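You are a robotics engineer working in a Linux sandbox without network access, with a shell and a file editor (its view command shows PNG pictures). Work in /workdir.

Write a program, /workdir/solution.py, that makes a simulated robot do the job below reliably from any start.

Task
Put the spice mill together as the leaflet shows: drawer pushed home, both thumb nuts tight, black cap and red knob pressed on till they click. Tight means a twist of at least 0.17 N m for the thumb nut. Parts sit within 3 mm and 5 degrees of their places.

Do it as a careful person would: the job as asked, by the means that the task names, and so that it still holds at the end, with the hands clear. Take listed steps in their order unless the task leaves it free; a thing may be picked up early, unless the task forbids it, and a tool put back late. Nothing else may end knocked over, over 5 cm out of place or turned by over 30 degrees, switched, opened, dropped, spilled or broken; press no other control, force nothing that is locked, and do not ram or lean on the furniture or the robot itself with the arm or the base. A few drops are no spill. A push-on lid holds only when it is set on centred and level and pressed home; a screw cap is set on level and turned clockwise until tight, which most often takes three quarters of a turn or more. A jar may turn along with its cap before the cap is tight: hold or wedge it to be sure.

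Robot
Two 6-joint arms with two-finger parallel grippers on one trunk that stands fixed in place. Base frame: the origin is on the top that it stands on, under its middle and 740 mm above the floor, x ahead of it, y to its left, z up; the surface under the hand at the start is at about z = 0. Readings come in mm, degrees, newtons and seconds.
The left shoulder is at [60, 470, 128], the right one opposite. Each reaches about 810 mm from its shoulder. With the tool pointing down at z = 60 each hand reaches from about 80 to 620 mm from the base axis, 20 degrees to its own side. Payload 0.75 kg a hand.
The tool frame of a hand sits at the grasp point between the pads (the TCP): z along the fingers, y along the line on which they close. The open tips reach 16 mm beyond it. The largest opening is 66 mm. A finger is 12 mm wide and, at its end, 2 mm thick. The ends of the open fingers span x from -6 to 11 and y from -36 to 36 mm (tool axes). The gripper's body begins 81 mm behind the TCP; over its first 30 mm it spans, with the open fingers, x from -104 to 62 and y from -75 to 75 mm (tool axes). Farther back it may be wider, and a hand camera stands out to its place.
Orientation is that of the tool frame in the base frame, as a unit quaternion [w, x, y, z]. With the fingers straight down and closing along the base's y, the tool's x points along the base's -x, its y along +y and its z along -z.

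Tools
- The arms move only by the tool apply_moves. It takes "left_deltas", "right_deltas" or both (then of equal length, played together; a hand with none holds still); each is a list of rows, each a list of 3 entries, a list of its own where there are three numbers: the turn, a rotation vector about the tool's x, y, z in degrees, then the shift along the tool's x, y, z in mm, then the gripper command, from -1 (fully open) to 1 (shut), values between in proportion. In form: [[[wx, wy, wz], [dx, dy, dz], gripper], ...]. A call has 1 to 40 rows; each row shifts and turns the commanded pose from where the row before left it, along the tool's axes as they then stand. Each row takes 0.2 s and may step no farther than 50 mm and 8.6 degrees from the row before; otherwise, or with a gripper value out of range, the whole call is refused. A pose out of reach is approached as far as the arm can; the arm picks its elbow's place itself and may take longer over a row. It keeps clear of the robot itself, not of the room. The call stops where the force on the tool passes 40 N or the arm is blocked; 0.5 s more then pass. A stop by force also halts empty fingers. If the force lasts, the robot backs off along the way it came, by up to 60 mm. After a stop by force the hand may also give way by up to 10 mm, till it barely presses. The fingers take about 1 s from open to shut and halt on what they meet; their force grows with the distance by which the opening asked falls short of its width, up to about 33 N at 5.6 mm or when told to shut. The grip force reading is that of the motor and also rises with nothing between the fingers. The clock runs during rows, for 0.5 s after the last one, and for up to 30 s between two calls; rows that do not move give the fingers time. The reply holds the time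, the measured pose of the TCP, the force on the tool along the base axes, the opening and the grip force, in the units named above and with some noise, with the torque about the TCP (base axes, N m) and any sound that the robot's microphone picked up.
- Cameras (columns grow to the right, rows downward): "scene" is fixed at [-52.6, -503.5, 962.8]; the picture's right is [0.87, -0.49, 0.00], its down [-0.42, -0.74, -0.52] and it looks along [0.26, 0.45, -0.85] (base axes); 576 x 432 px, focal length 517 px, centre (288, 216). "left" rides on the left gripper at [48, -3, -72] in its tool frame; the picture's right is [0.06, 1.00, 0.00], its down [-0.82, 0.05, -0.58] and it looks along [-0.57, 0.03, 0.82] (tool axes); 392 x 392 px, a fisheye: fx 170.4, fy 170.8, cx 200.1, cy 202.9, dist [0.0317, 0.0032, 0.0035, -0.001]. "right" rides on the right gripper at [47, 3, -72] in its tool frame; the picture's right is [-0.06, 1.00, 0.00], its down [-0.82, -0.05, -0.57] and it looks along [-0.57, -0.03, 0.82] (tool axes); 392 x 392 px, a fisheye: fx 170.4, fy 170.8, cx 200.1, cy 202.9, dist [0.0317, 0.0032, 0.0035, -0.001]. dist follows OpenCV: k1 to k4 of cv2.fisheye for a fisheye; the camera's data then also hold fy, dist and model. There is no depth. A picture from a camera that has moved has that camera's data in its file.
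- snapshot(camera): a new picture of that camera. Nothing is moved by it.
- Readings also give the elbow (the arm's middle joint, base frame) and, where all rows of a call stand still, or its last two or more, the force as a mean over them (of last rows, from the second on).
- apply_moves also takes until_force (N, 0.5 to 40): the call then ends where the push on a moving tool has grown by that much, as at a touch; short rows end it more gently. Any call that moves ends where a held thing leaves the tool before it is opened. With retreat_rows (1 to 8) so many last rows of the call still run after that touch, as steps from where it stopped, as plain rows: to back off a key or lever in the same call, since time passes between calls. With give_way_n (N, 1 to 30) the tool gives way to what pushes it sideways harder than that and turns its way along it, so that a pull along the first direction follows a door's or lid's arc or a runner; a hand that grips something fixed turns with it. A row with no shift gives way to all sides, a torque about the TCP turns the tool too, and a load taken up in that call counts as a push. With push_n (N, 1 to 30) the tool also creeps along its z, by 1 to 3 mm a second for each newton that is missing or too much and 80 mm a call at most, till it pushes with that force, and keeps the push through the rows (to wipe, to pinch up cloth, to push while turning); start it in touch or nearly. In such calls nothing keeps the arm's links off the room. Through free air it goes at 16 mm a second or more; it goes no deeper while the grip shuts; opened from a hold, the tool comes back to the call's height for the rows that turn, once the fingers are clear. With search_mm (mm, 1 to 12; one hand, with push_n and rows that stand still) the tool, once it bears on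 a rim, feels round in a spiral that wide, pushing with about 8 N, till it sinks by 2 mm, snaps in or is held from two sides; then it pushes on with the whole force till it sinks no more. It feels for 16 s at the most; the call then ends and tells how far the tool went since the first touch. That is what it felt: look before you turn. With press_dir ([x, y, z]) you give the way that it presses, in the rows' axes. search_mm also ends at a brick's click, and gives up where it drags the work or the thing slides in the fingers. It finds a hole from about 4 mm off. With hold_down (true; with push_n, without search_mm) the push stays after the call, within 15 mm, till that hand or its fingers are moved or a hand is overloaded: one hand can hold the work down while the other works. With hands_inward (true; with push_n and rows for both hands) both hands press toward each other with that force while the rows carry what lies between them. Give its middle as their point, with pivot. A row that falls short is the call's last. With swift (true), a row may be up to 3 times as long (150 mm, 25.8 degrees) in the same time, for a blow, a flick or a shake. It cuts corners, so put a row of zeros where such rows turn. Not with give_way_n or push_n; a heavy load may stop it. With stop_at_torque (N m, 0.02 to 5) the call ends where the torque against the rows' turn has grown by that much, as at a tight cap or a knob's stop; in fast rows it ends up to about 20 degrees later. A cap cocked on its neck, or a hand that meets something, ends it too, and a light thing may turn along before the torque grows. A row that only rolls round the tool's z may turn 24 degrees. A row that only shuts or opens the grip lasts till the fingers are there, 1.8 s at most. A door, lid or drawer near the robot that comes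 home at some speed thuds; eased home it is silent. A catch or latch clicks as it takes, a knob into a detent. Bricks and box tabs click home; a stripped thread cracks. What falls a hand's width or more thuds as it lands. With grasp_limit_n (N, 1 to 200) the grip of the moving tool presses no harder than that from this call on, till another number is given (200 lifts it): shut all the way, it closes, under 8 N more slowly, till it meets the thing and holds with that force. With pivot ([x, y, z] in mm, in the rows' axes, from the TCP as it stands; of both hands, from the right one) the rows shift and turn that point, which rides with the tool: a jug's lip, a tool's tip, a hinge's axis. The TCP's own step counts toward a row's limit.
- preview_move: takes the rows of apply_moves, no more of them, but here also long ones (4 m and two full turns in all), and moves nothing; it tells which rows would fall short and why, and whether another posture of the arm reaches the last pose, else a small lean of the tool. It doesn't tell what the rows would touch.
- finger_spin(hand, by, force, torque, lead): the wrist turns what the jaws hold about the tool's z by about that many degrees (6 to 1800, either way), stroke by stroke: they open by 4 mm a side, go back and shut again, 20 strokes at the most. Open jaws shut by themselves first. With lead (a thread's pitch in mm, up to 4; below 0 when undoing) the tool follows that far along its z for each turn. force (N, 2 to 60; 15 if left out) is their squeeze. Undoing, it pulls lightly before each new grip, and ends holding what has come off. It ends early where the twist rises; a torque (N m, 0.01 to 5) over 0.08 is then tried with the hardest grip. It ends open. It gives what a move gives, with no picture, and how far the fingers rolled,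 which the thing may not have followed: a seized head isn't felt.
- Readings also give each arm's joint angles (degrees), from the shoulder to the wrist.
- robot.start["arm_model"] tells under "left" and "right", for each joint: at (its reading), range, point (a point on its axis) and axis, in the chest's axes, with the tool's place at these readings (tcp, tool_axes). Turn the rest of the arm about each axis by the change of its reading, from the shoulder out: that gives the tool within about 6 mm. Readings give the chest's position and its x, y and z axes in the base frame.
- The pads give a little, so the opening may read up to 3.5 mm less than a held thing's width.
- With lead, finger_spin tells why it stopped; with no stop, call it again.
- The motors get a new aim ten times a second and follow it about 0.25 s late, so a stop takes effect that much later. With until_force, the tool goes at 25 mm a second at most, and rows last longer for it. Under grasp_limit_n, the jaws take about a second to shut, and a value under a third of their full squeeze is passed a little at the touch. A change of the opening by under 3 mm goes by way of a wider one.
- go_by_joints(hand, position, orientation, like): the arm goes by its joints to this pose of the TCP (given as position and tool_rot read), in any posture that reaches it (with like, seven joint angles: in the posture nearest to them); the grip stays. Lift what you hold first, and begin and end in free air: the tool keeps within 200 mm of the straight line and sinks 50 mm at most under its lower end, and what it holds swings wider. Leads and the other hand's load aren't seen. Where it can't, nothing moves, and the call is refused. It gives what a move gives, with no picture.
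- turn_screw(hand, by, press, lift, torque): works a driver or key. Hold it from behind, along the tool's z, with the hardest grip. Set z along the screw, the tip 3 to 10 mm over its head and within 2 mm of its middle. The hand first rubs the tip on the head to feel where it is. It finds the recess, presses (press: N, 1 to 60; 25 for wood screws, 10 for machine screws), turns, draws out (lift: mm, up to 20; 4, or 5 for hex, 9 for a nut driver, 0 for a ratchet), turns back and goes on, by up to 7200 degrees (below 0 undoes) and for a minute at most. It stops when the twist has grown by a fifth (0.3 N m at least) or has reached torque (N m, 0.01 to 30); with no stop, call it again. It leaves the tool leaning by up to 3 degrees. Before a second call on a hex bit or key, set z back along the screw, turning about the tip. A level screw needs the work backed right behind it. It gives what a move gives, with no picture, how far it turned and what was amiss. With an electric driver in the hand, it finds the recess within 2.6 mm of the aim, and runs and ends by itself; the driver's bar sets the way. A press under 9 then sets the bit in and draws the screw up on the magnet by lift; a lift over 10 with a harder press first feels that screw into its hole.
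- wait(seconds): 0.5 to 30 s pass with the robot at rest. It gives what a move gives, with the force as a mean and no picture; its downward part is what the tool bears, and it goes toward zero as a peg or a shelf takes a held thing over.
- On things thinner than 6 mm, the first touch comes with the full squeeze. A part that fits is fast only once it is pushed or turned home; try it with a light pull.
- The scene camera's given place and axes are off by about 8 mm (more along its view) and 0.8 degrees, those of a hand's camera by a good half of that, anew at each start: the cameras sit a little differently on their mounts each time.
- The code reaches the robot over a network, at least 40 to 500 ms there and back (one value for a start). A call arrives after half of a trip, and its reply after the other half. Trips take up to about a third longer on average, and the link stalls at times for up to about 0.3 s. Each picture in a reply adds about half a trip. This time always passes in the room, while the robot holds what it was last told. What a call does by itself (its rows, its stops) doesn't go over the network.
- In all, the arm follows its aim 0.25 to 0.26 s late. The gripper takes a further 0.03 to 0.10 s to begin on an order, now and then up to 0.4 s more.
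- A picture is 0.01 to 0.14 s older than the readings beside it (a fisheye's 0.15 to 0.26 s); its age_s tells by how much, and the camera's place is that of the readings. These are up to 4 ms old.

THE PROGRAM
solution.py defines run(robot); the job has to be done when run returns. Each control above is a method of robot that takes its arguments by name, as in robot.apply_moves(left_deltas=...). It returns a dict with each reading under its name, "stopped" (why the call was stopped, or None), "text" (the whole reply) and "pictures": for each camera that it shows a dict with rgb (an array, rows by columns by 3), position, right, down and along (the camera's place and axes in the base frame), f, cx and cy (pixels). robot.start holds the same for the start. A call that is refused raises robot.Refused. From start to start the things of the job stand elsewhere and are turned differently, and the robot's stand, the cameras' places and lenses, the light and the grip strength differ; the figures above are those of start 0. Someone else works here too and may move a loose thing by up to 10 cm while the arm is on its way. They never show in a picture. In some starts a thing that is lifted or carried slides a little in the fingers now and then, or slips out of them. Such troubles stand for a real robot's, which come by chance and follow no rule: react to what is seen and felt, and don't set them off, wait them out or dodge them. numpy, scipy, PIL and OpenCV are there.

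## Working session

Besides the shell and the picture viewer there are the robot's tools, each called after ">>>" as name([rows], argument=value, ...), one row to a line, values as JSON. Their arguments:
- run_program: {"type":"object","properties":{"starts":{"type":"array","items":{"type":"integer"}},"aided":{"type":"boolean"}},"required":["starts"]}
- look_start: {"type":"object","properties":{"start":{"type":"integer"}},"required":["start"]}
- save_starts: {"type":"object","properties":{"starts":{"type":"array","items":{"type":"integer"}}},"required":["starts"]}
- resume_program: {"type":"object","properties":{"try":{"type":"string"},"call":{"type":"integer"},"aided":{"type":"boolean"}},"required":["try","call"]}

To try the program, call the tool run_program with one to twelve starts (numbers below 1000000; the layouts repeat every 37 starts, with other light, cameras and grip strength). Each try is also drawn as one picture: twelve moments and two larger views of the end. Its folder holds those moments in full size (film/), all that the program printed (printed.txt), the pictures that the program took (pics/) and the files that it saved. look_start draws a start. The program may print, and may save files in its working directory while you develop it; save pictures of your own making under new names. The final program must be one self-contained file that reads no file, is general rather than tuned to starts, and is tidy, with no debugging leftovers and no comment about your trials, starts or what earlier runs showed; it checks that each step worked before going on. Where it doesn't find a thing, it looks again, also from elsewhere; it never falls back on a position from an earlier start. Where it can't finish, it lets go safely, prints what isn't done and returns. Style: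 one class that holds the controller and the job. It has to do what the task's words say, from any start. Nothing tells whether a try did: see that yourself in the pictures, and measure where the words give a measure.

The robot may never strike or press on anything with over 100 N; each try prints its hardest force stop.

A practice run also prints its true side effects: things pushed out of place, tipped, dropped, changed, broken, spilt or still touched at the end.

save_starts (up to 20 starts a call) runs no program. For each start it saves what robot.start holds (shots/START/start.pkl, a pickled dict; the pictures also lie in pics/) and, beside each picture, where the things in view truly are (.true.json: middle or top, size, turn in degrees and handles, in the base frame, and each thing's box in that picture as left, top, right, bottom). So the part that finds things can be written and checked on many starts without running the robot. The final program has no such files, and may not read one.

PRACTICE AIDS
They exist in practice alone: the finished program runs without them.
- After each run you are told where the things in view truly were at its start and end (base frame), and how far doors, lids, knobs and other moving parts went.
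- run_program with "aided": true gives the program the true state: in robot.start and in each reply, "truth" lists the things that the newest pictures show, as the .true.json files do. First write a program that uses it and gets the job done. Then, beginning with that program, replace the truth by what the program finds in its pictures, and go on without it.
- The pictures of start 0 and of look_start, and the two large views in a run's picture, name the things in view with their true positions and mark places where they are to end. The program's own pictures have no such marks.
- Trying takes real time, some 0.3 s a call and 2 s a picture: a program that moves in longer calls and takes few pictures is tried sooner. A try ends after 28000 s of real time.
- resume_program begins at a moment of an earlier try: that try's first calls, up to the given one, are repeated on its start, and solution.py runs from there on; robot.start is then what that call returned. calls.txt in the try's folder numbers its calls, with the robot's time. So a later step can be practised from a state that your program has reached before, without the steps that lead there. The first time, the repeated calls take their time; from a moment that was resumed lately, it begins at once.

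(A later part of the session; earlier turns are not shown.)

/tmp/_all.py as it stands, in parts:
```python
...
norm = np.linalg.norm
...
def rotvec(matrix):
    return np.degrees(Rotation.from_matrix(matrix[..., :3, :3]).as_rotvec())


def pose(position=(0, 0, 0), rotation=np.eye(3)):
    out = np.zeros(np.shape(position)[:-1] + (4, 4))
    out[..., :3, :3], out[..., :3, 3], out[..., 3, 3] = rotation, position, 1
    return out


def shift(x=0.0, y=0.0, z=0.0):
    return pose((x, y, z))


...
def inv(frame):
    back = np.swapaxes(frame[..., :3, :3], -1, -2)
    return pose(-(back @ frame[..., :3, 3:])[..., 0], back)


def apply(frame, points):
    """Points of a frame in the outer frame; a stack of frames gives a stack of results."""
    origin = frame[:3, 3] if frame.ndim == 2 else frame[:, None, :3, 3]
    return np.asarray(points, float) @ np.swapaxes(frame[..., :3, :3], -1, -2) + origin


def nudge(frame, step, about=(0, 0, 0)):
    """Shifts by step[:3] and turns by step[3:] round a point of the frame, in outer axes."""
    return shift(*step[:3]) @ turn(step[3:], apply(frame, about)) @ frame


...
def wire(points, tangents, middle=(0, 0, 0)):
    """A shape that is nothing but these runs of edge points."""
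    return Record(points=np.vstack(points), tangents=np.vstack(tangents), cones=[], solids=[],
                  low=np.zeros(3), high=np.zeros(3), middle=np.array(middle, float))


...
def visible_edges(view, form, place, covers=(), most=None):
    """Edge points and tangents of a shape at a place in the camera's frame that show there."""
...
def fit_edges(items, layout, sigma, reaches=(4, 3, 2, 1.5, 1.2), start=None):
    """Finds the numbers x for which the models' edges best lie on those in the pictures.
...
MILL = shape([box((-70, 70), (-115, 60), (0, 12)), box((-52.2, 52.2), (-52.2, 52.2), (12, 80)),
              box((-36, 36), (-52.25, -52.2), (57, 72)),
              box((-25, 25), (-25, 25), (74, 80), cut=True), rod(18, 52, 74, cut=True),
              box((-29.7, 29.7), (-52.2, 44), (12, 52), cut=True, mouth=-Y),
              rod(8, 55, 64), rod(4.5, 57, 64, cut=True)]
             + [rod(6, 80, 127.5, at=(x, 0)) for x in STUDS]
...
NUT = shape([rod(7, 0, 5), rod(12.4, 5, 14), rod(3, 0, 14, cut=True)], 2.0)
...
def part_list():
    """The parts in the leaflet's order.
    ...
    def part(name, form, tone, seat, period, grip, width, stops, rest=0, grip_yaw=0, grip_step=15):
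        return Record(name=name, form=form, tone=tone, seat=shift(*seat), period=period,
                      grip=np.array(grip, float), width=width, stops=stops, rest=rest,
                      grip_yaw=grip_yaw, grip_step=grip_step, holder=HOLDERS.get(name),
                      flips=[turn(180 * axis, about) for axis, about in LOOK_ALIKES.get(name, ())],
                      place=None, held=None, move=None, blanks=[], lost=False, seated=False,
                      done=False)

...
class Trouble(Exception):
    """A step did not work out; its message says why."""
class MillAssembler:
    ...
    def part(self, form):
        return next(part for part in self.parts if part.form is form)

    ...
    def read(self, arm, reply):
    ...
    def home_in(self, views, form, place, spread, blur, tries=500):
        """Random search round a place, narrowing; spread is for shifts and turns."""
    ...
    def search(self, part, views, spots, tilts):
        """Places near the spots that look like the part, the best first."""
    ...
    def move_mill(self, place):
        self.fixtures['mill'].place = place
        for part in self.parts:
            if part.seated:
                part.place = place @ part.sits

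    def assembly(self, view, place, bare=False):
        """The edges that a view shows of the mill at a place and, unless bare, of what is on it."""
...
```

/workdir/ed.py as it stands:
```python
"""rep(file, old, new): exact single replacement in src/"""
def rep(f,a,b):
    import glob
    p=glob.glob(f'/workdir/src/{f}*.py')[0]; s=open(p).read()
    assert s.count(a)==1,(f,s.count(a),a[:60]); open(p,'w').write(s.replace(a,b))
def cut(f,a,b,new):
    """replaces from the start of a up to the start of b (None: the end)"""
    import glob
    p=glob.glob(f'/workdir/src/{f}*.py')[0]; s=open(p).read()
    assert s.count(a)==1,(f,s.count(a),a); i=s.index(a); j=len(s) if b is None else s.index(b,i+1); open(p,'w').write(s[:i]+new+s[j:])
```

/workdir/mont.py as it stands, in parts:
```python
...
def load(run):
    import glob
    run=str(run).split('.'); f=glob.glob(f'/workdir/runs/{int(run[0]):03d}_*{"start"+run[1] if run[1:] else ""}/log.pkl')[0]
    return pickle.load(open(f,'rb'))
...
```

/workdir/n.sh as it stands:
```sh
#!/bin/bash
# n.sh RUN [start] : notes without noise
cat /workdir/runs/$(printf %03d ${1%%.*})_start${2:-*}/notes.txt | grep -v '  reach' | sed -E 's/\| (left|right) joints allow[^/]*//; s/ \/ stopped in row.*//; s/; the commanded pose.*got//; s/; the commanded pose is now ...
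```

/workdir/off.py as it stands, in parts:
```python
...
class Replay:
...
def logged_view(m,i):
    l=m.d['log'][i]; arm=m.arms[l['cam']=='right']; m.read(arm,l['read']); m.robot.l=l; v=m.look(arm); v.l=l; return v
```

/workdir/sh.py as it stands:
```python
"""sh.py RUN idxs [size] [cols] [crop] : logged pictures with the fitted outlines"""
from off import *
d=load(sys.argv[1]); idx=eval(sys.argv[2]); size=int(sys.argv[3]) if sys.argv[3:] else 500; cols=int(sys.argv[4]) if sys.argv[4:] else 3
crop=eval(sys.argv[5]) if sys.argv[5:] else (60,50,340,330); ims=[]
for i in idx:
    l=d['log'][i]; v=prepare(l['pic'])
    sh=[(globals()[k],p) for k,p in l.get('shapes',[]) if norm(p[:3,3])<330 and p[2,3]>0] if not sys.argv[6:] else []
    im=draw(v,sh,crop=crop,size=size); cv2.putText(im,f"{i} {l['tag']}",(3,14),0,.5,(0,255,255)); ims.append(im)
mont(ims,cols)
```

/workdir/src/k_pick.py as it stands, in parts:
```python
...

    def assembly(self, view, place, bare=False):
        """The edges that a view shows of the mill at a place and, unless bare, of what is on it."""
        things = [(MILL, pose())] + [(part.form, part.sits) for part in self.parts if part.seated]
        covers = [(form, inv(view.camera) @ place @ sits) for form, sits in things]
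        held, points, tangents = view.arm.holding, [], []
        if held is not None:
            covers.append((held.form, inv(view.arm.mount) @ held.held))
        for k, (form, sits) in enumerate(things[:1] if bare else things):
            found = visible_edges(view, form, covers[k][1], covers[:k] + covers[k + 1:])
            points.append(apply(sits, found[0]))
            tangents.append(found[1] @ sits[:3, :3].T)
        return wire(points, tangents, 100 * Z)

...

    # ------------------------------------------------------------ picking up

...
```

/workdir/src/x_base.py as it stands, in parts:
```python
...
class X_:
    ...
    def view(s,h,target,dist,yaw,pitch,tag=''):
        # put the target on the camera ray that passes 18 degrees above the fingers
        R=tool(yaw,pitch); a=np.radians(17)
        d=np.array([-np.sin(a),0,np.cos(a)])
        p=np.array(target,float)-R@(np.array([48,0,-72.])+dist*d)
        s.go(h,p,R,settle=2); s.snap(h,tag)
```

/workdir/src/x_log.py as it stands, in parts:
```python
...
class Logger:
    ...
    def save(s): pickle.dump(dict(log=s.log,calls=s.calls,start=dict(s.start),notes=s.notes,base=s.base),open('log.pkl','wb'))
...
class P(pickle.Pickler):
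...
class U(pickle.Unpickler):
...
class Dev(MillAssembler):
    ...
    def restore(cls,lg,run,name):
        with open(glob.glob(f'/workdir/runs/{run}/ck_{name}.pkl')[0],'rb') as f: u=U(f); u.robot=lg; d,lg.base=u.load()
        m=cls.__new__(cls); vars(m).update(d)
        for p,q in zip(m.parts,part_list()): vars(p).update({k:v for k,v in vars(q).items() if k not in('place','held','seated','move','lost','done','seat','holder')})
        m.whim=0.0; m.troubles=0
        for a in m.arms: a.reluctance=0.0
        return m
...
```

View /workdir/v/a.png

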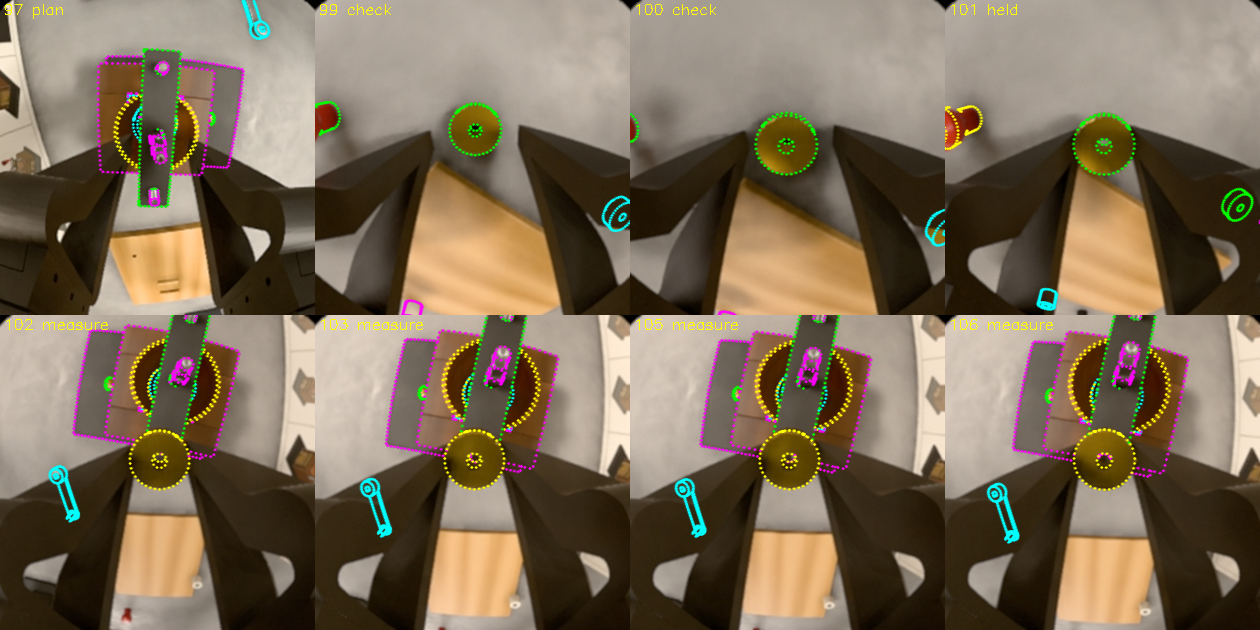

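```bash
cd /workdir && W=170 ./n.sh 38 12 | awk '/===== thumb nut/{f=1} f' | head -16; echo; W=170 ./n.sh 38 16 | awk '/===== ring/{f=1} f' | head -36; echo;  W=170 ./n.sh 38 17 | awk '/===== black cap/{f=1} f' | head -24
```

```text
===== thumb nut
290 p93 456s plan 1.49 left True 10.00
293 p94 462s thumb nut check 0.50 @[137.4 -46.3 4.1] t0.9 err[ 3. 1. -3.] T0
300 p95 470s thumb nut check 0.49 @[137.3 -45.7 4.8] t0.5 err[ 3. 1. -2.] T0
301 p95 472s close_in [-0.83 0.18 -0.14]
303 p96 473s thumb nut check 0.46 @[137.1 -45.6 5.4] t0.2 err[ 3. 1. -2.] T0
304 p96 474s thumb nut shut 23.60 @[137.1 -45.6 5.4] t0.2 err[ 3. 1. -2.] T0
306 p97 476s thumb nut held 0.55 held[2.7 0.1 9.7] ax[-11.9 -0.2] 
 call 307 {} STOP r9: the held thing left the tool
307 p97 479s TROUBLE the thumb nut slipped out of the fingers
===== thumb nut
313 p98 487s thumb nut first -0.10 @[216.4 23.6 16. ] t95.0 err[-68. 96. 9.] T0
352 p117 538s thumb nut first -0.04 @[ 296.3 -340.8 13.1] t98.7 err[ 12. -269. 6.] T0
355 p118 543s thumb nut first 0.05 @[312.1 389.2 27. ] t87.6 err[310. 188. 20.] T0
358 p119 549s thumb nut first 0.09 @[ 378.8 -286.8 24.5] t83.2 err[ 95. -215. 17.] T0
360 p120 555s thumb nut second 0.05 @[ 386.6 -287.7 12.8] t15.4 err[ 103. -216. 6.] T0

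===== ring burr
165 p60 337s plan 0.74 left True -0.00
168 p61 343s ring burr check 0.29 @[269.9 211.5 14.3] t1.3 err[1. 2. 1.] T0 y0
172 p62 347s ring burr check 0.31 @[269.9 211.4 14.5] t1.4 err[1. 1. 1.] T0 y-0
173 p62 350s close_in [ 0.41 -0.64 -0.52]
175 p63 351s ring burr check 0.25 @[270.7 210.5 13.1] t1.0 err[2. 1. 0.] T0 y-0
176 p63 353s ring burr shut 36.10 @[270.7 210.5 13.1] t1.0 err[2. 1. 0.] T0 y-0
177 p63 354s TROUBLE the ring burr slipped out of the fingers
 call 178 go_by_joints {} STOP stopped (left hand): the held thing left the tool | stopped (left hand): the held thing left the tool; the commanded pose is now the measur
===== ring burr
183 p64 362s ring burr first 0.52 @[277.1 208. 13.5] t1.4 err[1. 1. 1.] T0 y-1
185 p65 368s ring burr second 0.59 @[277.3 207.7 13. ] t1.0 err[ 1. 1. -0.] T0 y-1
185 p65 368s plan 1.17 left True 0.00
188 p66 378s ring burr check 0.33 @[275.6 206.2 15.9] t0.6 err[-0. -1. 3.] T0 y-0
193 p67 384s ring burr check 0.33 @[276.1 206.7 15.4] t0.8 err[ 0. -0. 2.] T0 y-0
194 p67 386s close_in [ 1.22 -0.65 1.26]
196 p68 387s ring burr check 0.33 @[276. 206.7 14.4] t0.8 err[-0. -0. 1.] T0 y-1
197 p68 389s ring burr shut 36.00 @[276. 206.7 14.4] t0.8 err[-0. -0. 1.] T0 y-1
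199 p69 390s ring burr held 0.35 held[ 5.5 -0.1 12.1] ax[ 1.9 -0.1] true[-129.7 1.1 42. ] y-137 t0
 call 200 {} STOP r16: the held thing left the tool
200 p69 396s TROUBLE the ring burr slipped out of the fingers
===== ring burr
206 p70 403s ring burr first 0.13 @[267.5 57.8 37.4] t134.2 err[ 14. -24. -52.] T21 y33
208 p71 411s ring burr second 0.00 @[268. 56.3 28. ] t138.0 err[ 14. -26. -61.] T21 y-4
214 p74 424s ring burr first 0.05 @[ 99.4 347.9 23.9] t160.2 err[-155. 266. -65.] T21 y-1
216 p75 428s ring burr first -0.24 @[214.2 103.9 34.5] t75.8 err[-40. 22. -55.] T21 y-11
218 p76 431s ring burr first -0.06 @[142.3 276.5 18.1] t159.3 err[-112. 194. -71.] T21 y-6
253 p93 483s ring burr first 0.08 @[ 125.1 -132.8 24.1] t100.3 err[-129. -215. -65.] T21 y-27
255 p94 489s ring burr second 0.04 @[ 125.7 -126.8 20.3] t75.3 err[-128. -209. -69.] T21 y-9
257 p95 493s ring burr first 0.08 @[ 184.1 -493.8 23.9] t159.0 err[ -70. -576. -65.] T21 y-2
259 p96 499s ring burr second 0.04 @[ 165.6 -498.5 24.6] t72.9 err[ -88. -580. -64.] T21 y-37
262 p97 505s ring burr first 0.13 @[256.9 433.2 42.5] t104.6 err[ 3. 351. -46.] T21 y45
264 p98 511s ring burr second 0.06 @[258.7 427.5 43.6] t91.8 err[ 5. 346. -45.] T21 y14
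266 p99 517s ring burr first 0.15 @[263.4 401.7 42.9] t78.6 err[ 9. 320. -46.] T21 y-6
268 p100 525s ring burr second 0.08 @[258. 409.3 42.1] t93.1 err[ 4. 327. -47.] T21 y-37
270 p101 527s ring burr first 0.17 @[260.9 375.1 40.9] t83.9 err[ 7. 293. -48.] T21 y19

===== black cap
654 p162 1175s plan 2.09 right True -20.00
657 p163 1182s black cap check 0.59 @[ 235.7 -356.4 7. ] t4.3 err[-1. 1. -1.] T0
664 p164 1190s black cap check 0.57 @[ 235.2 -356.5 6.3] t4.3 err[-2. 1. -2.] T0
665 p164 1193s close_in [-0.06 0.34 0.47]
667 p165 1194s black cap check 0.32 @[ 235.6 -356.7 7.1] t4.0 err[-1. 0. -1.] T0
668 p165 1196s black cap shut 14.90 @[ 235.6 -356.7 7.1] t4.0 err[-1. 0. -1.] T0
670 p166 1197s black cap held 0.34 held[ 2.1 -0.2 14. ] ax[19.6 -0.1] 
672 p167 1203s black cap measure 0.28 0.26 [-1.83 1.03 25.57] [-0.74 -1.12 2.81] held[ 1.6 -0.1 14.4] ax[19.8 -0.2] true[ 3.9 2.3 206. ] y-48 t2
676 p168 1208s black cap measure 0.25 0.27 [ 0.15 0.19 -0.71] [0.05 0.15 0.04] held[ 1.5 0.1 14.5] ax[19.9 -0.4] true[ 2.4 4. 193. ] y-51 t1
678 p169 1210s wide 0.20 0.43 0.32
678 p169 1210s black cap measure 0.43 0.26 [-0.83 -0.17 -0.31] [-0.59 -0.11 -0.02] held[ 0.9 0.2 16. ] ax[19.7 -0.4] true[ 3.7 3.3 185. ] y-51 t1
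 call 686 {} / heard: thud
688 p170 1228s black cap inspect 0.14 [ 1.13 -1.35 -2.28 0.68 0.6 0.01] 
691 p171 1234s black cap inspect 0.03 [ 0.62 0.23 1.07 0.19 0.26 -0. ] 
693 p172 1238s black cap inspect 0.12 [-0.14 0. 0.01 0.18 0.01 -0. ] 
693 p172 1238s TROUBLE the black cap is not on the mill
===== black cap
697 p173 1248s black cap first -0.00 @[221. 22.3 19.6] t169.8 err[-152. -354. 11.] T150
703 p176 1259s black cap first 0.18 @[311.1 82.5 17.4] t80.6 err[ -62. -294. 8.] T150
705 p177 1262s black cap second 0.17 @[310.4 77.9 20. ] t80.9 err[ -63. -298. 11.] T150
741 p194 1318s black cap first 0.25 @[375.8 378.1 6.7] t151.5 err[ 3. 2. -2.] T150
743 p195 1323s black cap second 0.38 @[374.6 378.5 9. ] t151.5 err[2. 2. 0.] T150
743 p195 1323s plan 35.68 left False -46.49
```

```bash
cd /workdir && python3 sh.py 38.17 161,162,167,168,169,170 420 3; W=170 ./n.sh 38 17 | awk '/===== spacer/{f=1} /===== black/{f=0} f' | grep -E "measure|inspect|pinched"
```

```text
555 p137 1037s spacer measure 0.39 0.33 [ 1.07 1.56 61.08] [0.02 0.03 0.09] held[ 3.3 -0. 9.8] ax[-10.9 -0.5] true[ 1.2 0.6 206. ] y86 t1
559 p138 1042s spacer measure 0.46 0.33 [ 0.78 -0.49 0.49] [-0.34 0.4 -0.17] held[ 3.4 -0. 9.7] ax[-11.4 -0.5] true[ 1.7 -1.3 190. ] y86 t1
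563 p139 1046s spacer measure 0.48 0.32 [ 0.77 -0.53 -0.89] [-0.6 0.13 0.04] held[ 3.5 -0.1 9.6] ax[-11.8 -0.4] true[ 1.7 -1.3 189. ] y86 t1
567 p140 1051s spacer measure 0.49 0.32 [-0.22 0.13 1.89] [ 0.18 -0.05 0.04] held[ 3.5 -0.1 9.6] ax[-11.7 -0.4] true[ 0.7 -1.5 192. ] y86 t2
569 p141 1055s spacer measure 0.36 0.29 [ 0.32 0.48 -0.42] [ 0.35 -0.28 -0.09] held[ 3.5 -0.1 9.5] ax[-11.4 -0.3] true[ 0.5 -0.6 144. ] y86 t2
573 p142 1060s spacer inspect 0.57 [-0.04 -0.65 1.37 1. -0.54 0.05] true[ 0.5 -0.6 144. ] y86 t0
583 p144 1072s pinched 5.10 [ 1.7 4.9 -0.7]
601 p149 1101s crank measure 0.44 0.42 [-1.53 -4.88 37.2 ] [0.42 0.64 0.6 ] held[ 1.9 -0.1 10.3] ax[-0.7 0.4] true[ 32.5 -5. 200. ] y0 t1
608 p150 1110s crank measure 0.45 0.44 [-1.32 -0.56 0. ] [-0.1 0.01 -0.11] held[ 2. -0.1 10.1] ax[-0.8 0.6] true[ 32.8 -1.8 191. ] y-1 t1
612 p151 1114s crank measure 0.44 0.43 [-0.65 -0.44 -0.13] [-0.2 0.02 -0.32] held[ 2.1 -0.1 9.9] ax[-0.7 0.6] true[ 33.7 -1.6 191. ] y-1 t1
616 p152 1118s crank measure 0.43 0.42 [ 0.4 0.34 -0.2 ] [-0.08 0.12 0.04] held[ 2.2 -0.2 9.7] ax[-0.9 0.6] true[ 34.5 -0.4 190. ] y-1 t1
618 p153 1122s crank measure 0.39 0.40 [-0.38 0.1 -0.8 ] [-0.22 -0.46 0.25] held[ 2. -0.2 10.4] ax[-0.7 0.3] true[ 33.5 -0.6 164. ] y-1 t1
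622 p154 1126s crank inspect 0.40 [ 0.77 0.68 -2.27 0.93 2.57 -0.16] true[ 34.7 -1.3 162. ] y-1 t5
638 p159 1150s red knob measure 0.46 0.30 [ 2.73 1.96 32.29] [ 0.13 0.49 -0.21] held[ 2.4 -0.2 11.2] ax[-19.5 -0.6] true[ 70.1 1.3 208. ] y-117 t0
642 p160 1155s red knob measure 0.45 0.28 [-0.27 0.17 0.43] [-0.05 -0.28 0.18] held[ 2.4 -0.2 11.3] ax[-19.4 -0.6] true[ 68.9 -2.1 196. ] y-117 t1
644 p161 1158s red knob measure 0.45 0.29 [ 0.04 -1.68 0.64] [ 0.06 -0.34 -0.33] held[ 2.4 -0.1 11.3] ax[-19.5 -0.7] true[ 71.1 -2.6 180. ] y-117 t1
654 p162 1175s red knob inspect 0.51 [ 0.24 1.28 -2.53 -1.07 2.28 -0.17] true[ 72.3 9.1 171. ] y-120 t5
```

View /workdir/v/a.png

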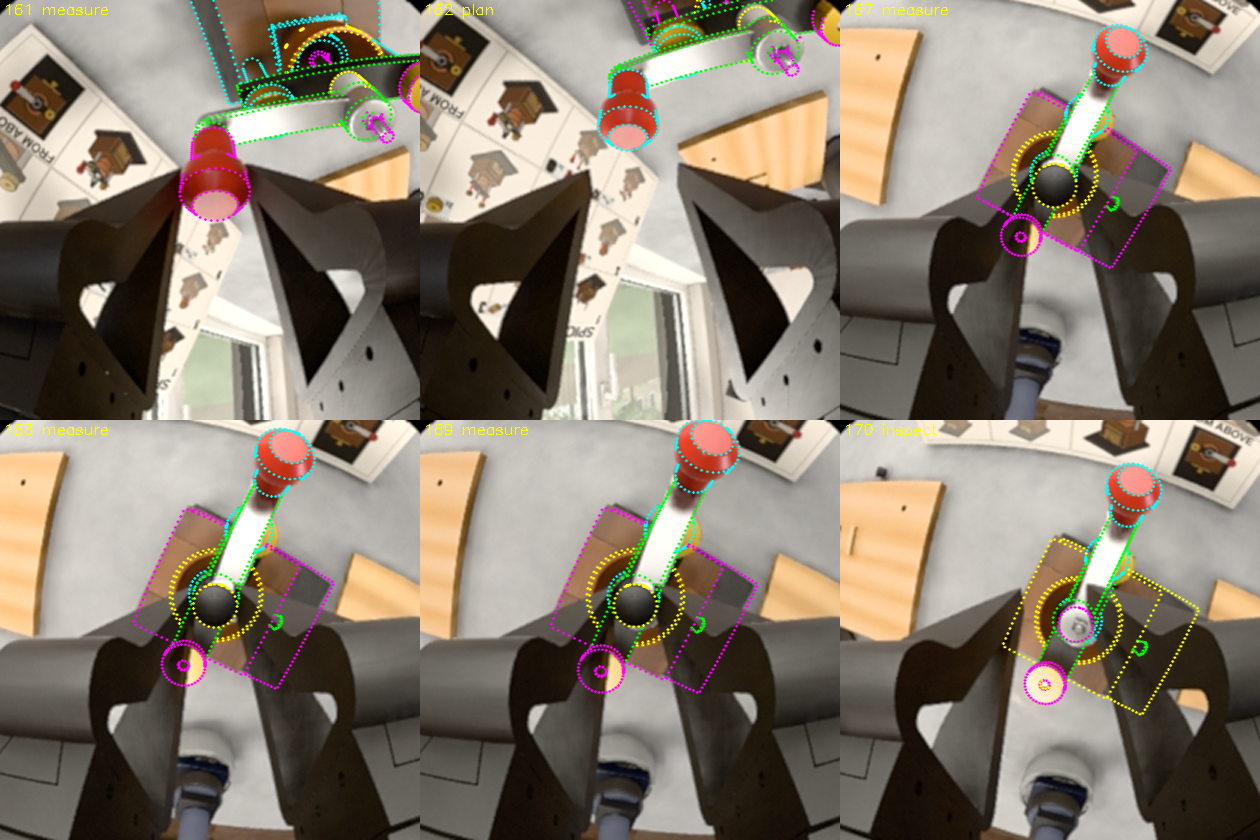

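```bash
cd /workdir && cat off.py; cat src/c_arm.py | head -14; sed -n '/^def fit_edges/,/^def [a-z_]*(.*zzz/p' src/d_vis.py | head -70; ls runs | tail -32 | tr '\n' ' '
```

```text
"""offline replay helpers"""
import glob,pickle,sys,time,json
from mont import mont,load
src=''.join(open(f).read() for f in sorted(glob.glob('/workdir/src/[a-w]_*.py')))
open('/tmp/_all.py','w').write(src); exec(compile(src,'/tmp/_all.py','exec'))
np.set_printoptions(precision=2,suppress=True,linewidth=200)
class Replay:
    def __init__(s,d): s.start=d['start']; s.d=d
    def snapshot(s,camera): return {'pictures':{camera:s.l['pic']}}
def view_of(m,l):
    arm=m.arms[l['cam']=='right']; m.read(arm,l['read']); m.robot.l=l; v=m.look(arm); v.l=l; v.tag=l['tag']; return v
def offline(run):
    d=load(run); m=MillAssembler(Replay(d)); m.d=d
    for arm in m.arms:
        vs=[]
        for p,w in [(d['start']['pictures'][arm.name],d['start'][arm.name+'_width'])]+[(l['pic'],l['read'][arm.name+'_width']) for l in d['log'] if l['cam']==arm.name and l['tag']=='fing']:
            v=prepare(p); v.width=w; vs.append(v)
        arm.mount,sc=find_mount(vs,arm.mount)
    m.views=[view_of(m,l) for l in d['log'] if l['tag']=='survey']
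    T={}
    for t in d['start']['truth']+[t for l in d['log'] if l['tag']=='survey' for t in l['truth'] or []]: T[t['name'],round(t['centre'][0]/30) if t['name']=='thumb nut' else 0,round(t['centre'][1]/30) if t['name']=='thumb nut' else 0]=t
    m.truth=list(T.values()); return m
def true_place(m,name):
    t=[t for t in m.truth if t['name']==name][0]; P=pose([*t['centre'][:2],0],rot(Z*t['yaw']))
    return P@shift(0,27.5) if 'body' in name else P
def draw(view,shapes,sc=4,crop=None,pad=8,size=None):
    pts=[project(view.lens,apply(pl,visible_edges(view,f,pl,[(a,b) for a,b in shapes if b is not pl])[0])) for f,pl in shapes]
    if crop is None:
        a=np.vstack(pts) if sum(map(len,pts)) else np.array([[0,0],[391,391.]]); lo=np.maximum(a.min(0)-pad,0).astype(int); hi=np.minimum(a.max(0)+pad,view.rgb.shape[1::-1]).astype(int); crop=(*lo,*hi)
    if size: sc=size/max(crop[2]-crop[0],crop[3]-crop[1])
    im=(view.rgb[crop[1]:crop[3],crop[0]:crop[2],::-1]**.8*255).astype(np.uint8); im=cv2.resize(im,None,fx=sc,fy=sc,interpolation=cv2.INTER_CUBIC)
    for k,p in enumerate(pts):
        for u in (p-crop[:2]+0.5)*sc-0.5: cv2.circle(im,(int(u[0]*16),int(u[1]*16)),12,[(0,255,0),(255,255,0),(255,0,255),(0,255,255)][k%4],-1,cv2.LINE_AA,4)
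    return im
STARTS=(2,5,9,10,13,15,19,23,25,26,27,32)
FIX={'mill':MILL,'works board':WORKS_BOARD,'crank board':CRANK_BOARD,'leaflet':LEAFLET}
def calibrated(s):
    m=offline(f'9.{s}'); arms,fx=pickle.load(open(f'/tmp/cal{s}.pkl','rb'))
    for a,(o,b,g,mt) in zip(m.arms,arms): a.offsets,a.base,a.grey,a.mount=o,b,g,mt
    m.fixtures={n:Record(name=n,form=FIX[n],place=p) for n,p in fx.items()}
    for v in m.views: v.camera=m.tool_at(v.arm,v.q)@v.arm.mount
    return m
KINDS=['mill drawer','ring burr','burr spindle','copper hopper','mill bridge','thumb nut','spacer collar','mill crank','crank knob','spindle cap']
exec(open('/workdir/src/x_log.py').read().replace("open('notes.txt','w')","None"))
def restored(run,name,logrun=None):
    d=load(logrun or int(run[:3])); m=Dev.restore(Replay(d),run,name); m.d=d; return m
def logged_view(m,i):
    l=m.d['log'][i]; arm=m.arms[l['cam']=='right']; m.read(arm,l['read']); m.robot.l=l; v=m.look(arm); v.l=l; return v


# ---------------------------------------------------------------- arm kinematics

UPPER_ARM = np.array([59.55, 0.0, 300.0])
FOREARM = 300.0
WRIST_TO_TCP = 199.7
JOINT_LOW = np.array([-150.0, -100.0, 16.0, -150.0, 8.0, -174.0])
JOINT_HIGH = np.array([150.0, 69.0, 170.0, 150.0, 123.0, 174.0])
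FLANGE_TO_TOOL = np.array([[0.0, 0.0, 1.0], [0.0, 1.0, 0.0], [-1.0, 0.0, 0.0]])


def arm_chain(shoulder, q):
    """The elbow, the wrist and the tool's pose; joints are counted as on the right arm."""
def fit_edges(items, layout, sigma, reaches=(4, 3, 2, 1.5, 1.2), start=None):
    """Finds the numbers x for which the models' edges best lie on those in the pictures.

    items are (view, shape, covers); layout(x) gives each item's place in its camera's
    frame, covers are (shape, place) in the same frame, and sigma is the spread of x round zero.
    """
    sigma = np.asarray(sigma, float)
    x = np.zeros(len(sigma)) if start is None else np.array(start, float)
    prior = np.diag(sigma ** -2.0)
    steps = np.diag(np.minimum(sigma, 1.0) * 0.02)
    edges, information, support, counts = None, prior, [], []
    for stage, reach in enumerate(reaches):
        places = layout(x)
        if stage % 2 == 0:
            edges = [visible_edges(view, form, place, covers)
                     for (view, form, covers), place in zip(items, places)]
        moved = [layout(x + step) for step in steps]
        slopes, wheres, strengths, counts = [], [], [], []
        for i, ((view, _, _), (points, tangents)) in enumerate(zip(items, edges)):
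            inside = apply(places[i], points)
            pixels, normals, shown = image_normals(view.lens, inside,
                                                   tangents @ places[i][:3, :3].T)
            others = np.array([apply(m[i], points) for m in moved])
            slopes.append(((project(view.lens, others) - pixels) * normals).sum(2).T
                          / np.diag(steps))
            where, strength = edge_peaks(view, pixels, normals, 1.5 * reach + 1)
            wheres.append(where)
            strengths.append(strength * np.minimum(1, 1.5 * shown)[:, None])
            counts.append(len(points))
        slope, where, strength = np.vstack(slopes), np.vstack(wheres), np.vstack(strengths)
        change = np.zeros(len(x))
        for width in reach * np.array([1.0, 0.8, 0.65, 0.5, 0.5]):
            miss = where - (slope @ change)[:, None]
            liking = strength * np.exp(-0.5 * (miss / width) ** 2)
            support = liking.max(1, initial=0)
            sharp = liking ** 3
            target = (sharp * where).sum(1) / (sharp.sum(1) + 1e-12)
            weight = support / max(0.6, width) ** 2
            information = (slope.T * weight) @ slope + prior
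            change = np.linalg.solve(information, slope.T @ (weight * target) - prior @ x)
        x = x + change
    parts = np.split(support, np.cumsum(counts)[:-1])
    return Record(x=x, score=float(support.sum() / (len(support) + 5)), information=information,
                  scores=[float(p.sum() / (len(p) + 5)) for p in parts], counts=counts,
                  oddness=float(x @ prior @ x))
034_start15 034_start19 034_start23 034_start4 034_start6 034_start7 034_start9 035_start14 035_start15 035_start19 035_start23 035_start4 035_start9 036_start0 036_start1 036_start10 036_start3 036_start6 036_start9 037_start13 037_start14 037_start19 037_start2 037_start23 037_start5 037_start7 038_start11 038_start12 038_start16 038_start17 038_start18 038_start8 
```

```bash
cd /workdir && cat > b_nut.py <<'EOF'
"""b_nut.py : error of the nut's measured height on logged pictures"""
from off import *
import re,os
def cases():
    for f in sorted(glob.glob('runs/03[578]_*/notes.txt')):
        run=f.split('/')[1]; ck='5'; out=[]
        for l in open(f):
            if l.startswith('CHECKPOINT'): ck=l.split()[1]
            mt=re.match(r'\d+ p(\d+) \S+ thumb nut inspect (\S+) \[(.*?)\]',l)
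            if mt and ck in '56' and 't90' not in l: out.append((ck,int(mt[1]),float(mt[3].split()[2]),l))
        if out and os.path.exists(f'runs/{run}/ck_5.pkl'): yield run,out
def mill_before(m,i):
    for l in m.d['log'][i-1::-1]:
        if 'shapes' in l: return l['camera']@[p for k,p in l['shapes'] if k=='MILL'][0]
if __name__=='__main__':
    data=[]
    for run,out in cases():
        r,s=run.split('_start'); d=load(f'{int(r)}.{s}')
        for ck,i,old,l in out:
            m=Dev.restore(Replay(d),run,ck); m.d=d; nut=m.parts[int(ck)]
            ts=[np.array(t.split(),float) for t in re.findall(r'true\[(.*?)\]',l)]; ts=[t for t in ts if abs(t[0]-nut.seat[0,3])<5]
            if not ts: continue
            m.move_mill(mill_before(m,i)); v=logged_view(m,i); m.robot=None; m.d=None; v.l=None
            data.append((run,i,m,v,int(ck),ts[0][2]-142.3,old))
    with open('/tmp/nut.pkl','wb') as f: P(f).dump([(a,b,vars(m),v,*c) for a,b,m,v,*c in data])
    print(len(data))
EOF
python3 b_nut.py; ls -la /tmp/nut.pkl
```

```text
-rw-r--r-- 1 agent agent 1801356421 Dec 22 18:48 /tmp/nut.pklbash: 24174 Killed                     python3 b_nut.py
```

```bash
cd /workdir && rm /tmp/nut.pkl && cat > bench.py <<'EOF'
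"""logged pictures at the mill with the state before each: build with python3 bench.py"""
from off import *
import re,os,io,copy
def mill_before(d,i):
    for l in d['log'][i-1::-1]:
        if 'shapes' in l: return l['camera']@[p for k,p in l['shapes'] if k=='MILL'][0]
def state(c):
    u=U(io.BytesIO(c['ck'])); u.robot=None; v,_=u.load(); m=Dev.__new__(Dev); vars(m).update(v); m.note=lambda *a:None
    m.robot=Replay(dict(start=None)); m.d=dict(log=[c['l']]); m.move_mill(c['mill'])
    return m,m.parts[c['k']],logged_view(m,0)
def items(what): 
    for f in sorted(glob.glob('/tmp/bench/*.pkl')):
        for c in pickle.load(open(f,'rb')):
            if re.search(what,c['name']+' '+c['what']): yield c
if __name__=='__main__':
    os.makedirs('/tmp/bench',exist_ok=True)
    for f in sorted(glob.glob('runs/%s_*/notes.txt'%sys.argv[1])):
        run=f.split('/')[1]; r,s=run.split('_start'); out=[]; ck=None; d=None
        for l in open(f):
            if l.startswith('CHECKPOINT'): ck=l.split()[1]; blob=open(f'runs/{run}/ck_{ck}.pkl','rb').read()
            mt=re.match(r'\d+ p(\d+) \S+ ([a-z ]+) (inspect|measure|held|check|shut) (.*)',l)
            if mt and ck and ck.isdigit() and int(ck)<11:
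                d=d or load(f'{int(r)}.{s}'); i=int(mt[1]); e=d['log'][i]
                if mt[2]!=part_list()[int(ck)].name or 'shapes' not in e: continue
                e={k:v for k,v in e.items()}; e['pic']={k:v for k,v in e['pic'].items()}
                out.append(dict(run=f'{int(r)}.{s}',i=i,name=mt[2],what=mt[3],line=l.strip(),k=int(ck),ck=blob,l=e,mill=mill_before(d,i)))
        pickle.dump(out,open(f'/tmp/bench/{run}.pkl','wb')); print(run,len(out),end='; ')
EOF
python3 bench.py '03[578]'; du -sh /tmp/bench; free -m | head -2
```

```text
035_start14 105; 035_start15 150; 035_start19 91; 035_start23 47; 035_start4 152; 035_start9 160; 037_start13 150; 037_start14 170; 037_start19 152; 037_start2 145; 037_start23 144; 037_start5 106; 037_start7 138; 038_start11 141; 038_start12 62; 038_start16 26; 038_start17 151; 038_start18 138; 038_start8 72; 938M	/tmp/bench
               total        used        free      shared  buff/cache   available
Mem:            3984         505         559          13        3155        3479
```

```bash
cd /workdir && cat > /tmp/e.py <<'EOF'
from ed import *
cut('k_pick','    def assembly(self','    # ------------------------------------------------------------ picking up','''    def assembly(self, view, place, but):
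        """The edges that a view shows of the mill at a place and of what is on it, but for some."""
        seated = [part for part in self.parts if part.seated]
        things = [(MILL, pose())] + [(part.form, part.sits) for part in seated]
        covers = [(form, inv(view.camera) @ place @ sits) for form, sits in things]
        held, points, tangents = view.arm.holding, [], []
        if held is not None:
            covers.append((held.form, inv(view.arm.mount) @ held.held))
        for k, (form, sits) in enumerate(things):
            if k == 0 or not any(seated[k - 1] is other for other in but):
                found = visible_edges(view, form, covers[k][1], covers[:k] + covers[k + 1:])
                points.append(apply(sits, found[0]))
                tangents.append(found[1] @ sits[:3, :3].T)
        return wire(points, tangents, 100 * Z)

    def fit_mill(self, view, slack, but=()):
        """Measures where the mill lies as seen from this hand; but are parts not to go by."""
        place, back = self.fixtures['mill'].place, inv(view.camera)

        def fit(form, guess, spread):
            start = np.r_[apply(guess, form.middle) - apply(place, form.middle),
                          rotvec(guess @ inv(place))]
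            found = fit_edges([(view, form, ())], lambda x: [back @ nudge(place, x, form.middle)],
                              spread * np.array([2, 2, 2, .5, .5, .7]), (4, 3, 2, 1.5, 1.2), start)
            return found.score, nudge(place, found.x, form.middle)

        edges = self.assembly(view, place, but)
        fits = [fit(edges, place, slack)]
        for spread in (3, 5, 8, 8, 12):
            if max(score for score, _ in fits) < 0.24 or spread <= max(slack, 3):
                guess, _ = self.home_in([view], edges, place,
                                        spread * np.array([1, 1, .6, .15, .15, .25]), 1 + spread / 3)
                fits.append(fit(edges, guess, spread))
        score, guess = max(fits, key=lambda entry: entry[0])
        if norm(apply(guess, edges.middle) - apply(place, edges.middle)) > 2:
            score, guess = fit(self.assembly(view, guess, but), guess, max(slack, 5))
        if score < 0.17 and fit(self.assembly(view, guess, self.parts), guess, max(slack, 5))[0] < 0.16:
            self.mill_lost = True
            raise Trouble('the mill is not where it was')
        self.move_mill(guess)
        return score

''')
EOF
PYTHONPATH=. python3 /tmp/e.py; cat > b_nut.py <<'EOF'
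from bench import *
def joint(m,view,nut,starts=(0,3,6)):
    mill=m.fixtures['mill'].place; back=inv(view.camera); edges=m.assembly(view,mill,[nut]); cov=m.covers(view.camera,[nut]); mid=apply(nut.seat,10*Z)
    def lay(x):
        p=back@nudge(mill,x[:6],mid); return [p,p@shift(*x[6:])@nut.seat]
    fs=[fit_edges([(view,edges,()),(view,NUT,cov)],lay,(6,6,6,1.5,1.5,2,.15,.15,8),(3,2,1.5,1.2,1.2),np.r_[np.zeros(8),z]) for z in starts]
    f=max(fs,key=lambda f:f.score); return f.x[8],np.sqrt(np.linalg.inv(f.information)[8,8]),f.scores
rows=[]
for c in items('thumb nut inspect'):
    m,nut,v=state(c)
    ts=[np.array(t.split(),float) for t in re.findall(r'true\[(.*?)\]',c['line'])]; ts=[t for t in ts if abs(t[0]-nut.seat[0,3])<5]
    if not ts: continue
    true=ts[0][2]-142.3; old=float(re.search(r'\[(.*?)\]',c['line'])[1].split()[2])
    nut.sits,nut.seated=nut.seat@shift(z=2.5),True
    try: m.fit_mill(v,3,[nut])
    except Trouble: print('lost',c['run'],c['i']); continue
    mill=m.fixtures['mill'].place; back=inv(v.camera)@mill; item=(v,NUT,m.covers(v.camera,[nut]))
    f=max((fit_edges([item],lambda x:[back@nudge(nut.seat,x)],np.r_[1,1,4,1.5,1.5,5],(2,1.5,1.2,1.2),np.r_[0,0,w,0,0,0]) for w in (0,3,6)),key=lambda f:f.score)
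    j,sd,sc=joint(m,v,nut)
    rows.append((true,old,f.x[2],j,sd,norm(v.camera[:3,3]-apply(mill@nut.seat,10*Z))))
    if abs(j-true)>1.5: print(c['run'],c['i'],np.round(rows[-1],1),np.round(sc,2))
r=np.array(rows); np.save('/tmp/nutrows',r)
for name,sel in (('down',r[:,0]<1),('mid',(r[:,0]>1)&(r[:,0]<4)),('up',r[:,0]>4)):
    for k,n in ((1,'old'),(2,'sep'),(3,'joint')): print(name,sel.sum(),n,np.percentile(r[sel,k]-r[sel,0],[0,5,25,50,75,95,100]).round(1))
EOF
time python3 b_nut.py
```

```text
35.15 145 [-0.3 -0.8 -0.2  1.3  0.3 92.9] [0.35 0.45]
35.15 146 [-0.3 -0.2  0.1  1.5  0.2 95.2] [0.34 0.54]
35.15 147 [-0.3 -0.2  0.1  1.2  0.3 92.6] [0.32 0.51]
35.15 148 [-0.3 -0.1  0.2  1.5  0.3 94.2] [0.33 0.52]
35.15 151 [-0.3 -0.1 -0.1  1.2  0.2 91.4] [0.33 0.48]
35.19 101 [  0.7  -3.7  -3.6  -4.6   0.4 118.4] [0.32 0.44]
35.19 104 [ 0.7  1.5  1.4 -5.6  0.3 85.8] [0.3  0.27]
35.19 105 [  0.7  -3.4  -3.8  -4.8   0.4 114.1] [0.31 0.36]
35.19 108 [  0.7  -3.7  -3.8  -4.4   0.4 112. ] [0.3  0.41]
35.19 111 [ 0.7 -3.3 -3.3 -4.7  0.3 86.7] [0.31 0.25]
35.19 112 [  0.7  -2.5  -3.2  -4.6   0.4 103.2] [0.28 0.39]
35.19 115 [ 0.7 -2.5 -3.7 -4.7  0.3 90.5] [0.3  0.25]
35.19 116 [  0.7  -3.4  -3.5  -4.5   0.4 109.7] [0.29 0.45]
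35.19 119 [ 0.7 -3.2 -3.2 -4.2  0.3 97.5] [0.31 0.36]
35.19 120 [ 0.7 -3.6 -3.5 -4.3  0.3 96. ] [0.32 0.37]
35.19 121 [ 0.7 -3.1 -3.3 -3.3  0.3 96.4] [0.31 0.43]
35.19 122 [  0.7  -3.4  -3.3  -4.7   0.4 125.9] [0.29 0.38]
35.19 125 [ 0.7 -3.3 -3.5 -3.9  0.3 97.2] [0.32 0.35]
35.19 126 [ 0.7 -3.6 -4.  -4.   0.3 95.7] [0.34 0.33]
35.19 127 [ 0.7 -3.5 -3.5 -3.8  0.3 97.4] [0.31 0.38]
35.19 128 [ 0.7 -3.6 -3.8 -4.7  0.3 97.6] [0.32 0.38]
35.19 129 [  0.7  -2.6  -2.7  -4.8   0.5 125.1] [0.3  0.32]
35.19 132 [ 0.7 -3.3 -3.3 -4.6  0.3 97.3] [0.36 0.31]
35.19 133 [ 0.7 -3.7 -3.6 -4.6  0.3 97.4] [0.33 0.37]
35.19 134 [ 0.7 -3.7 -3.7 -4.6  0.3 99.7] [0.35 0.38]
35.19 135 [ 0.7 -3.5 -3.5 -4.5  0.3 95.2] [0.35 0.35]
35.19 136 [  0.7  -4.2  -4.3  -4.6   0.4 126.8] [0.3  0.53]
35.19 139 [ 0.7 -4.1  1.9 -4.7  0.3 86.8] [0.33 0.49]
35.19 140 [ 0.7 -2.9 -4.2 -4.5  0.3 85.5] [0.35 0.41]
35.19 141 [  0.7  -3.9  -3.8  -4.2   0.4 112.9] [0.27 0.52]
35.4 130 [  5.7   2.7   3.2   4.1   0.5 120.8] [0.25 0.46]
35.4 138 [ -0.3   0.5   1.7   1.5   0.5 119.6] [0.22 0.53]
35.9 120 [ 2.7  1.2  1.5  0.7  0.3 96.2] [0.32 0.36]
35.9 121 [ 2.7  1.3  1.6  0.6  0.3 97.2] [0.33 0.36]
37.14 177 [ 3.7  1.5  2.   2.1  0.3 97.7] [0.31 0.36]
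37.19 125 [ 0.7  1.7  1.5 -0.9  0.3 86.4] [0.29 0.28]
37.19 142 [ 5.7  8.3  8.2  7.8  0.3 98.6] [0.31 0.48]
37.19 143 [ 3.7  1.6  5.4  5.3  0.3 98.8] [0.31 0.37]
37.19 144 [ 0.7  1.7  2.   2.3  0.3 98.1] [0.31 0.43]
37.19 145 [-0.3  1.4  2.1  1.8  0.3 98.5] [0.31 0.45]
37.19 147 [-0.3 -0.4  1.6  1.6  0.3 98.7] [0.32 0.4 ]
37.19 148 [-0.3  1.2  1.9  2.   0.3 97.2] [0.31 0.41]
37.19 149 [ -0.3   1.3   2.    2.    0.4 125.4] [0.31 0.49]
37.2 277 [  0.7  -0.1   0.   -1.4   0.3 101. ] [0.34 0.44]
37.5 238 [  0.7  -2.8  -3.7  -5.7   0.7 123.7] [0.25 0.35]
37.7 115 [  5.7   3.    4.1   4.2   0.5 132.3] [0.33 0.45]
37.7 119 [  5.7   4.6   4.8   4.1   0.3 103.7] [0.37 0.47]
37.7 121 [  0.7  -0.4  -0.7  -1.3   0.3 105.1] [0.38 0.46]
37.7 139 [ 3.7  2.1  2.1  0.1  0.3 87.7] [0.37 0.34]
37.7 140 [ 0.7  0.1  0.  -1.5  0.3 88.3] [0.35 0.34]
38.11 110 [  3.7   1.2   2.2   2.1   0.4 121.8] [0.37 0.57]
down 163 old [-4.9 -4.3 -0.2  0.2  0.8  1.6  2.1]
down 163 sep [-5.  -4.4 -0.5  0.2  0.9  1.7  2.4]
down 163 joint [-6.4 -5.3 -1.2 -0.6  0.6  1.6  2.3]
mid 32 old [-2.5 -2.4 -1.8 -1.4 -0.7  0.2  0.6]
mid 32 sep [-1.7 -1.6 -1.1 -0.6  0.2  1.3  1.7]
mid 32 joint [-3.6 -2.  -1.1 -0.6  0.   1.5  1.6]
up 49 old [-5.3 -3.5 -2.3 -1.1 -0.3  0.8  2.6]
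up 49 sep [-2.5 -1.5 -1.  -0.3  0.2  1.6  2.5]
up 49 joint [-1.6 -1.5 -0.9 -0.4  0.   0.7  2.1]
real	0m55.206s
user	0m54.431s
sys	0m0.574s
```

```bash
cd /workdir && cat > st.py <<'EOF'
"""st.py GLOB : stroke patterns"""
import glob,re,sys
for f in sorted(glob.glob('runs/%s_*/notes.txt'%sys.argv[1])):
    t=open(f).read(); o=[]
    for seg in t.split('=====')[1:]:
        if not seg.startswith(' thumb') : continue
        s=''
        for l in seg.split('\n'):
            m=re.search(r'stroke ([\d.]+) (\S+) (\S+)',l)
            if m: s+={(1,0):'o',(1,1):'O',(0,0):'x',(0,1):'X'}[float(m[1])>100,m[2]=='True']
        if s: o.append(re.sub(r'(.)\1+',lambda m:m[1]+str(len(m[0])),s))
    print(f[5:17].ljust(13),' | '.join(o))
EOF
python3 st.py '03[578]'
```

```text
035_start14/  
035_start15/  
035_start19/  
035_start23/  
035_start4/n  
035_start9/n  
037_start13/  o19OxX3 | o8Oo4Oo12OX3
037_start14/  o17x5X3 | o13Ox7XxX4
037_start19/  o17O2X3 | o18OX3
037_start2/n  o17x5X3 | o17xX3
037_start23/  o17x4X3 | o18OX3
037_start5/n  o16OX3
037_start7/n  o17x2X3 | o17x4X3
038_start11/  ox18 | o16x8X3
038_start12/  
038_start16/  
038_start17/  o16x7X3 | o19x2X3
038_start18/  ox18 | o16x10X3
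038_start8/n  
```

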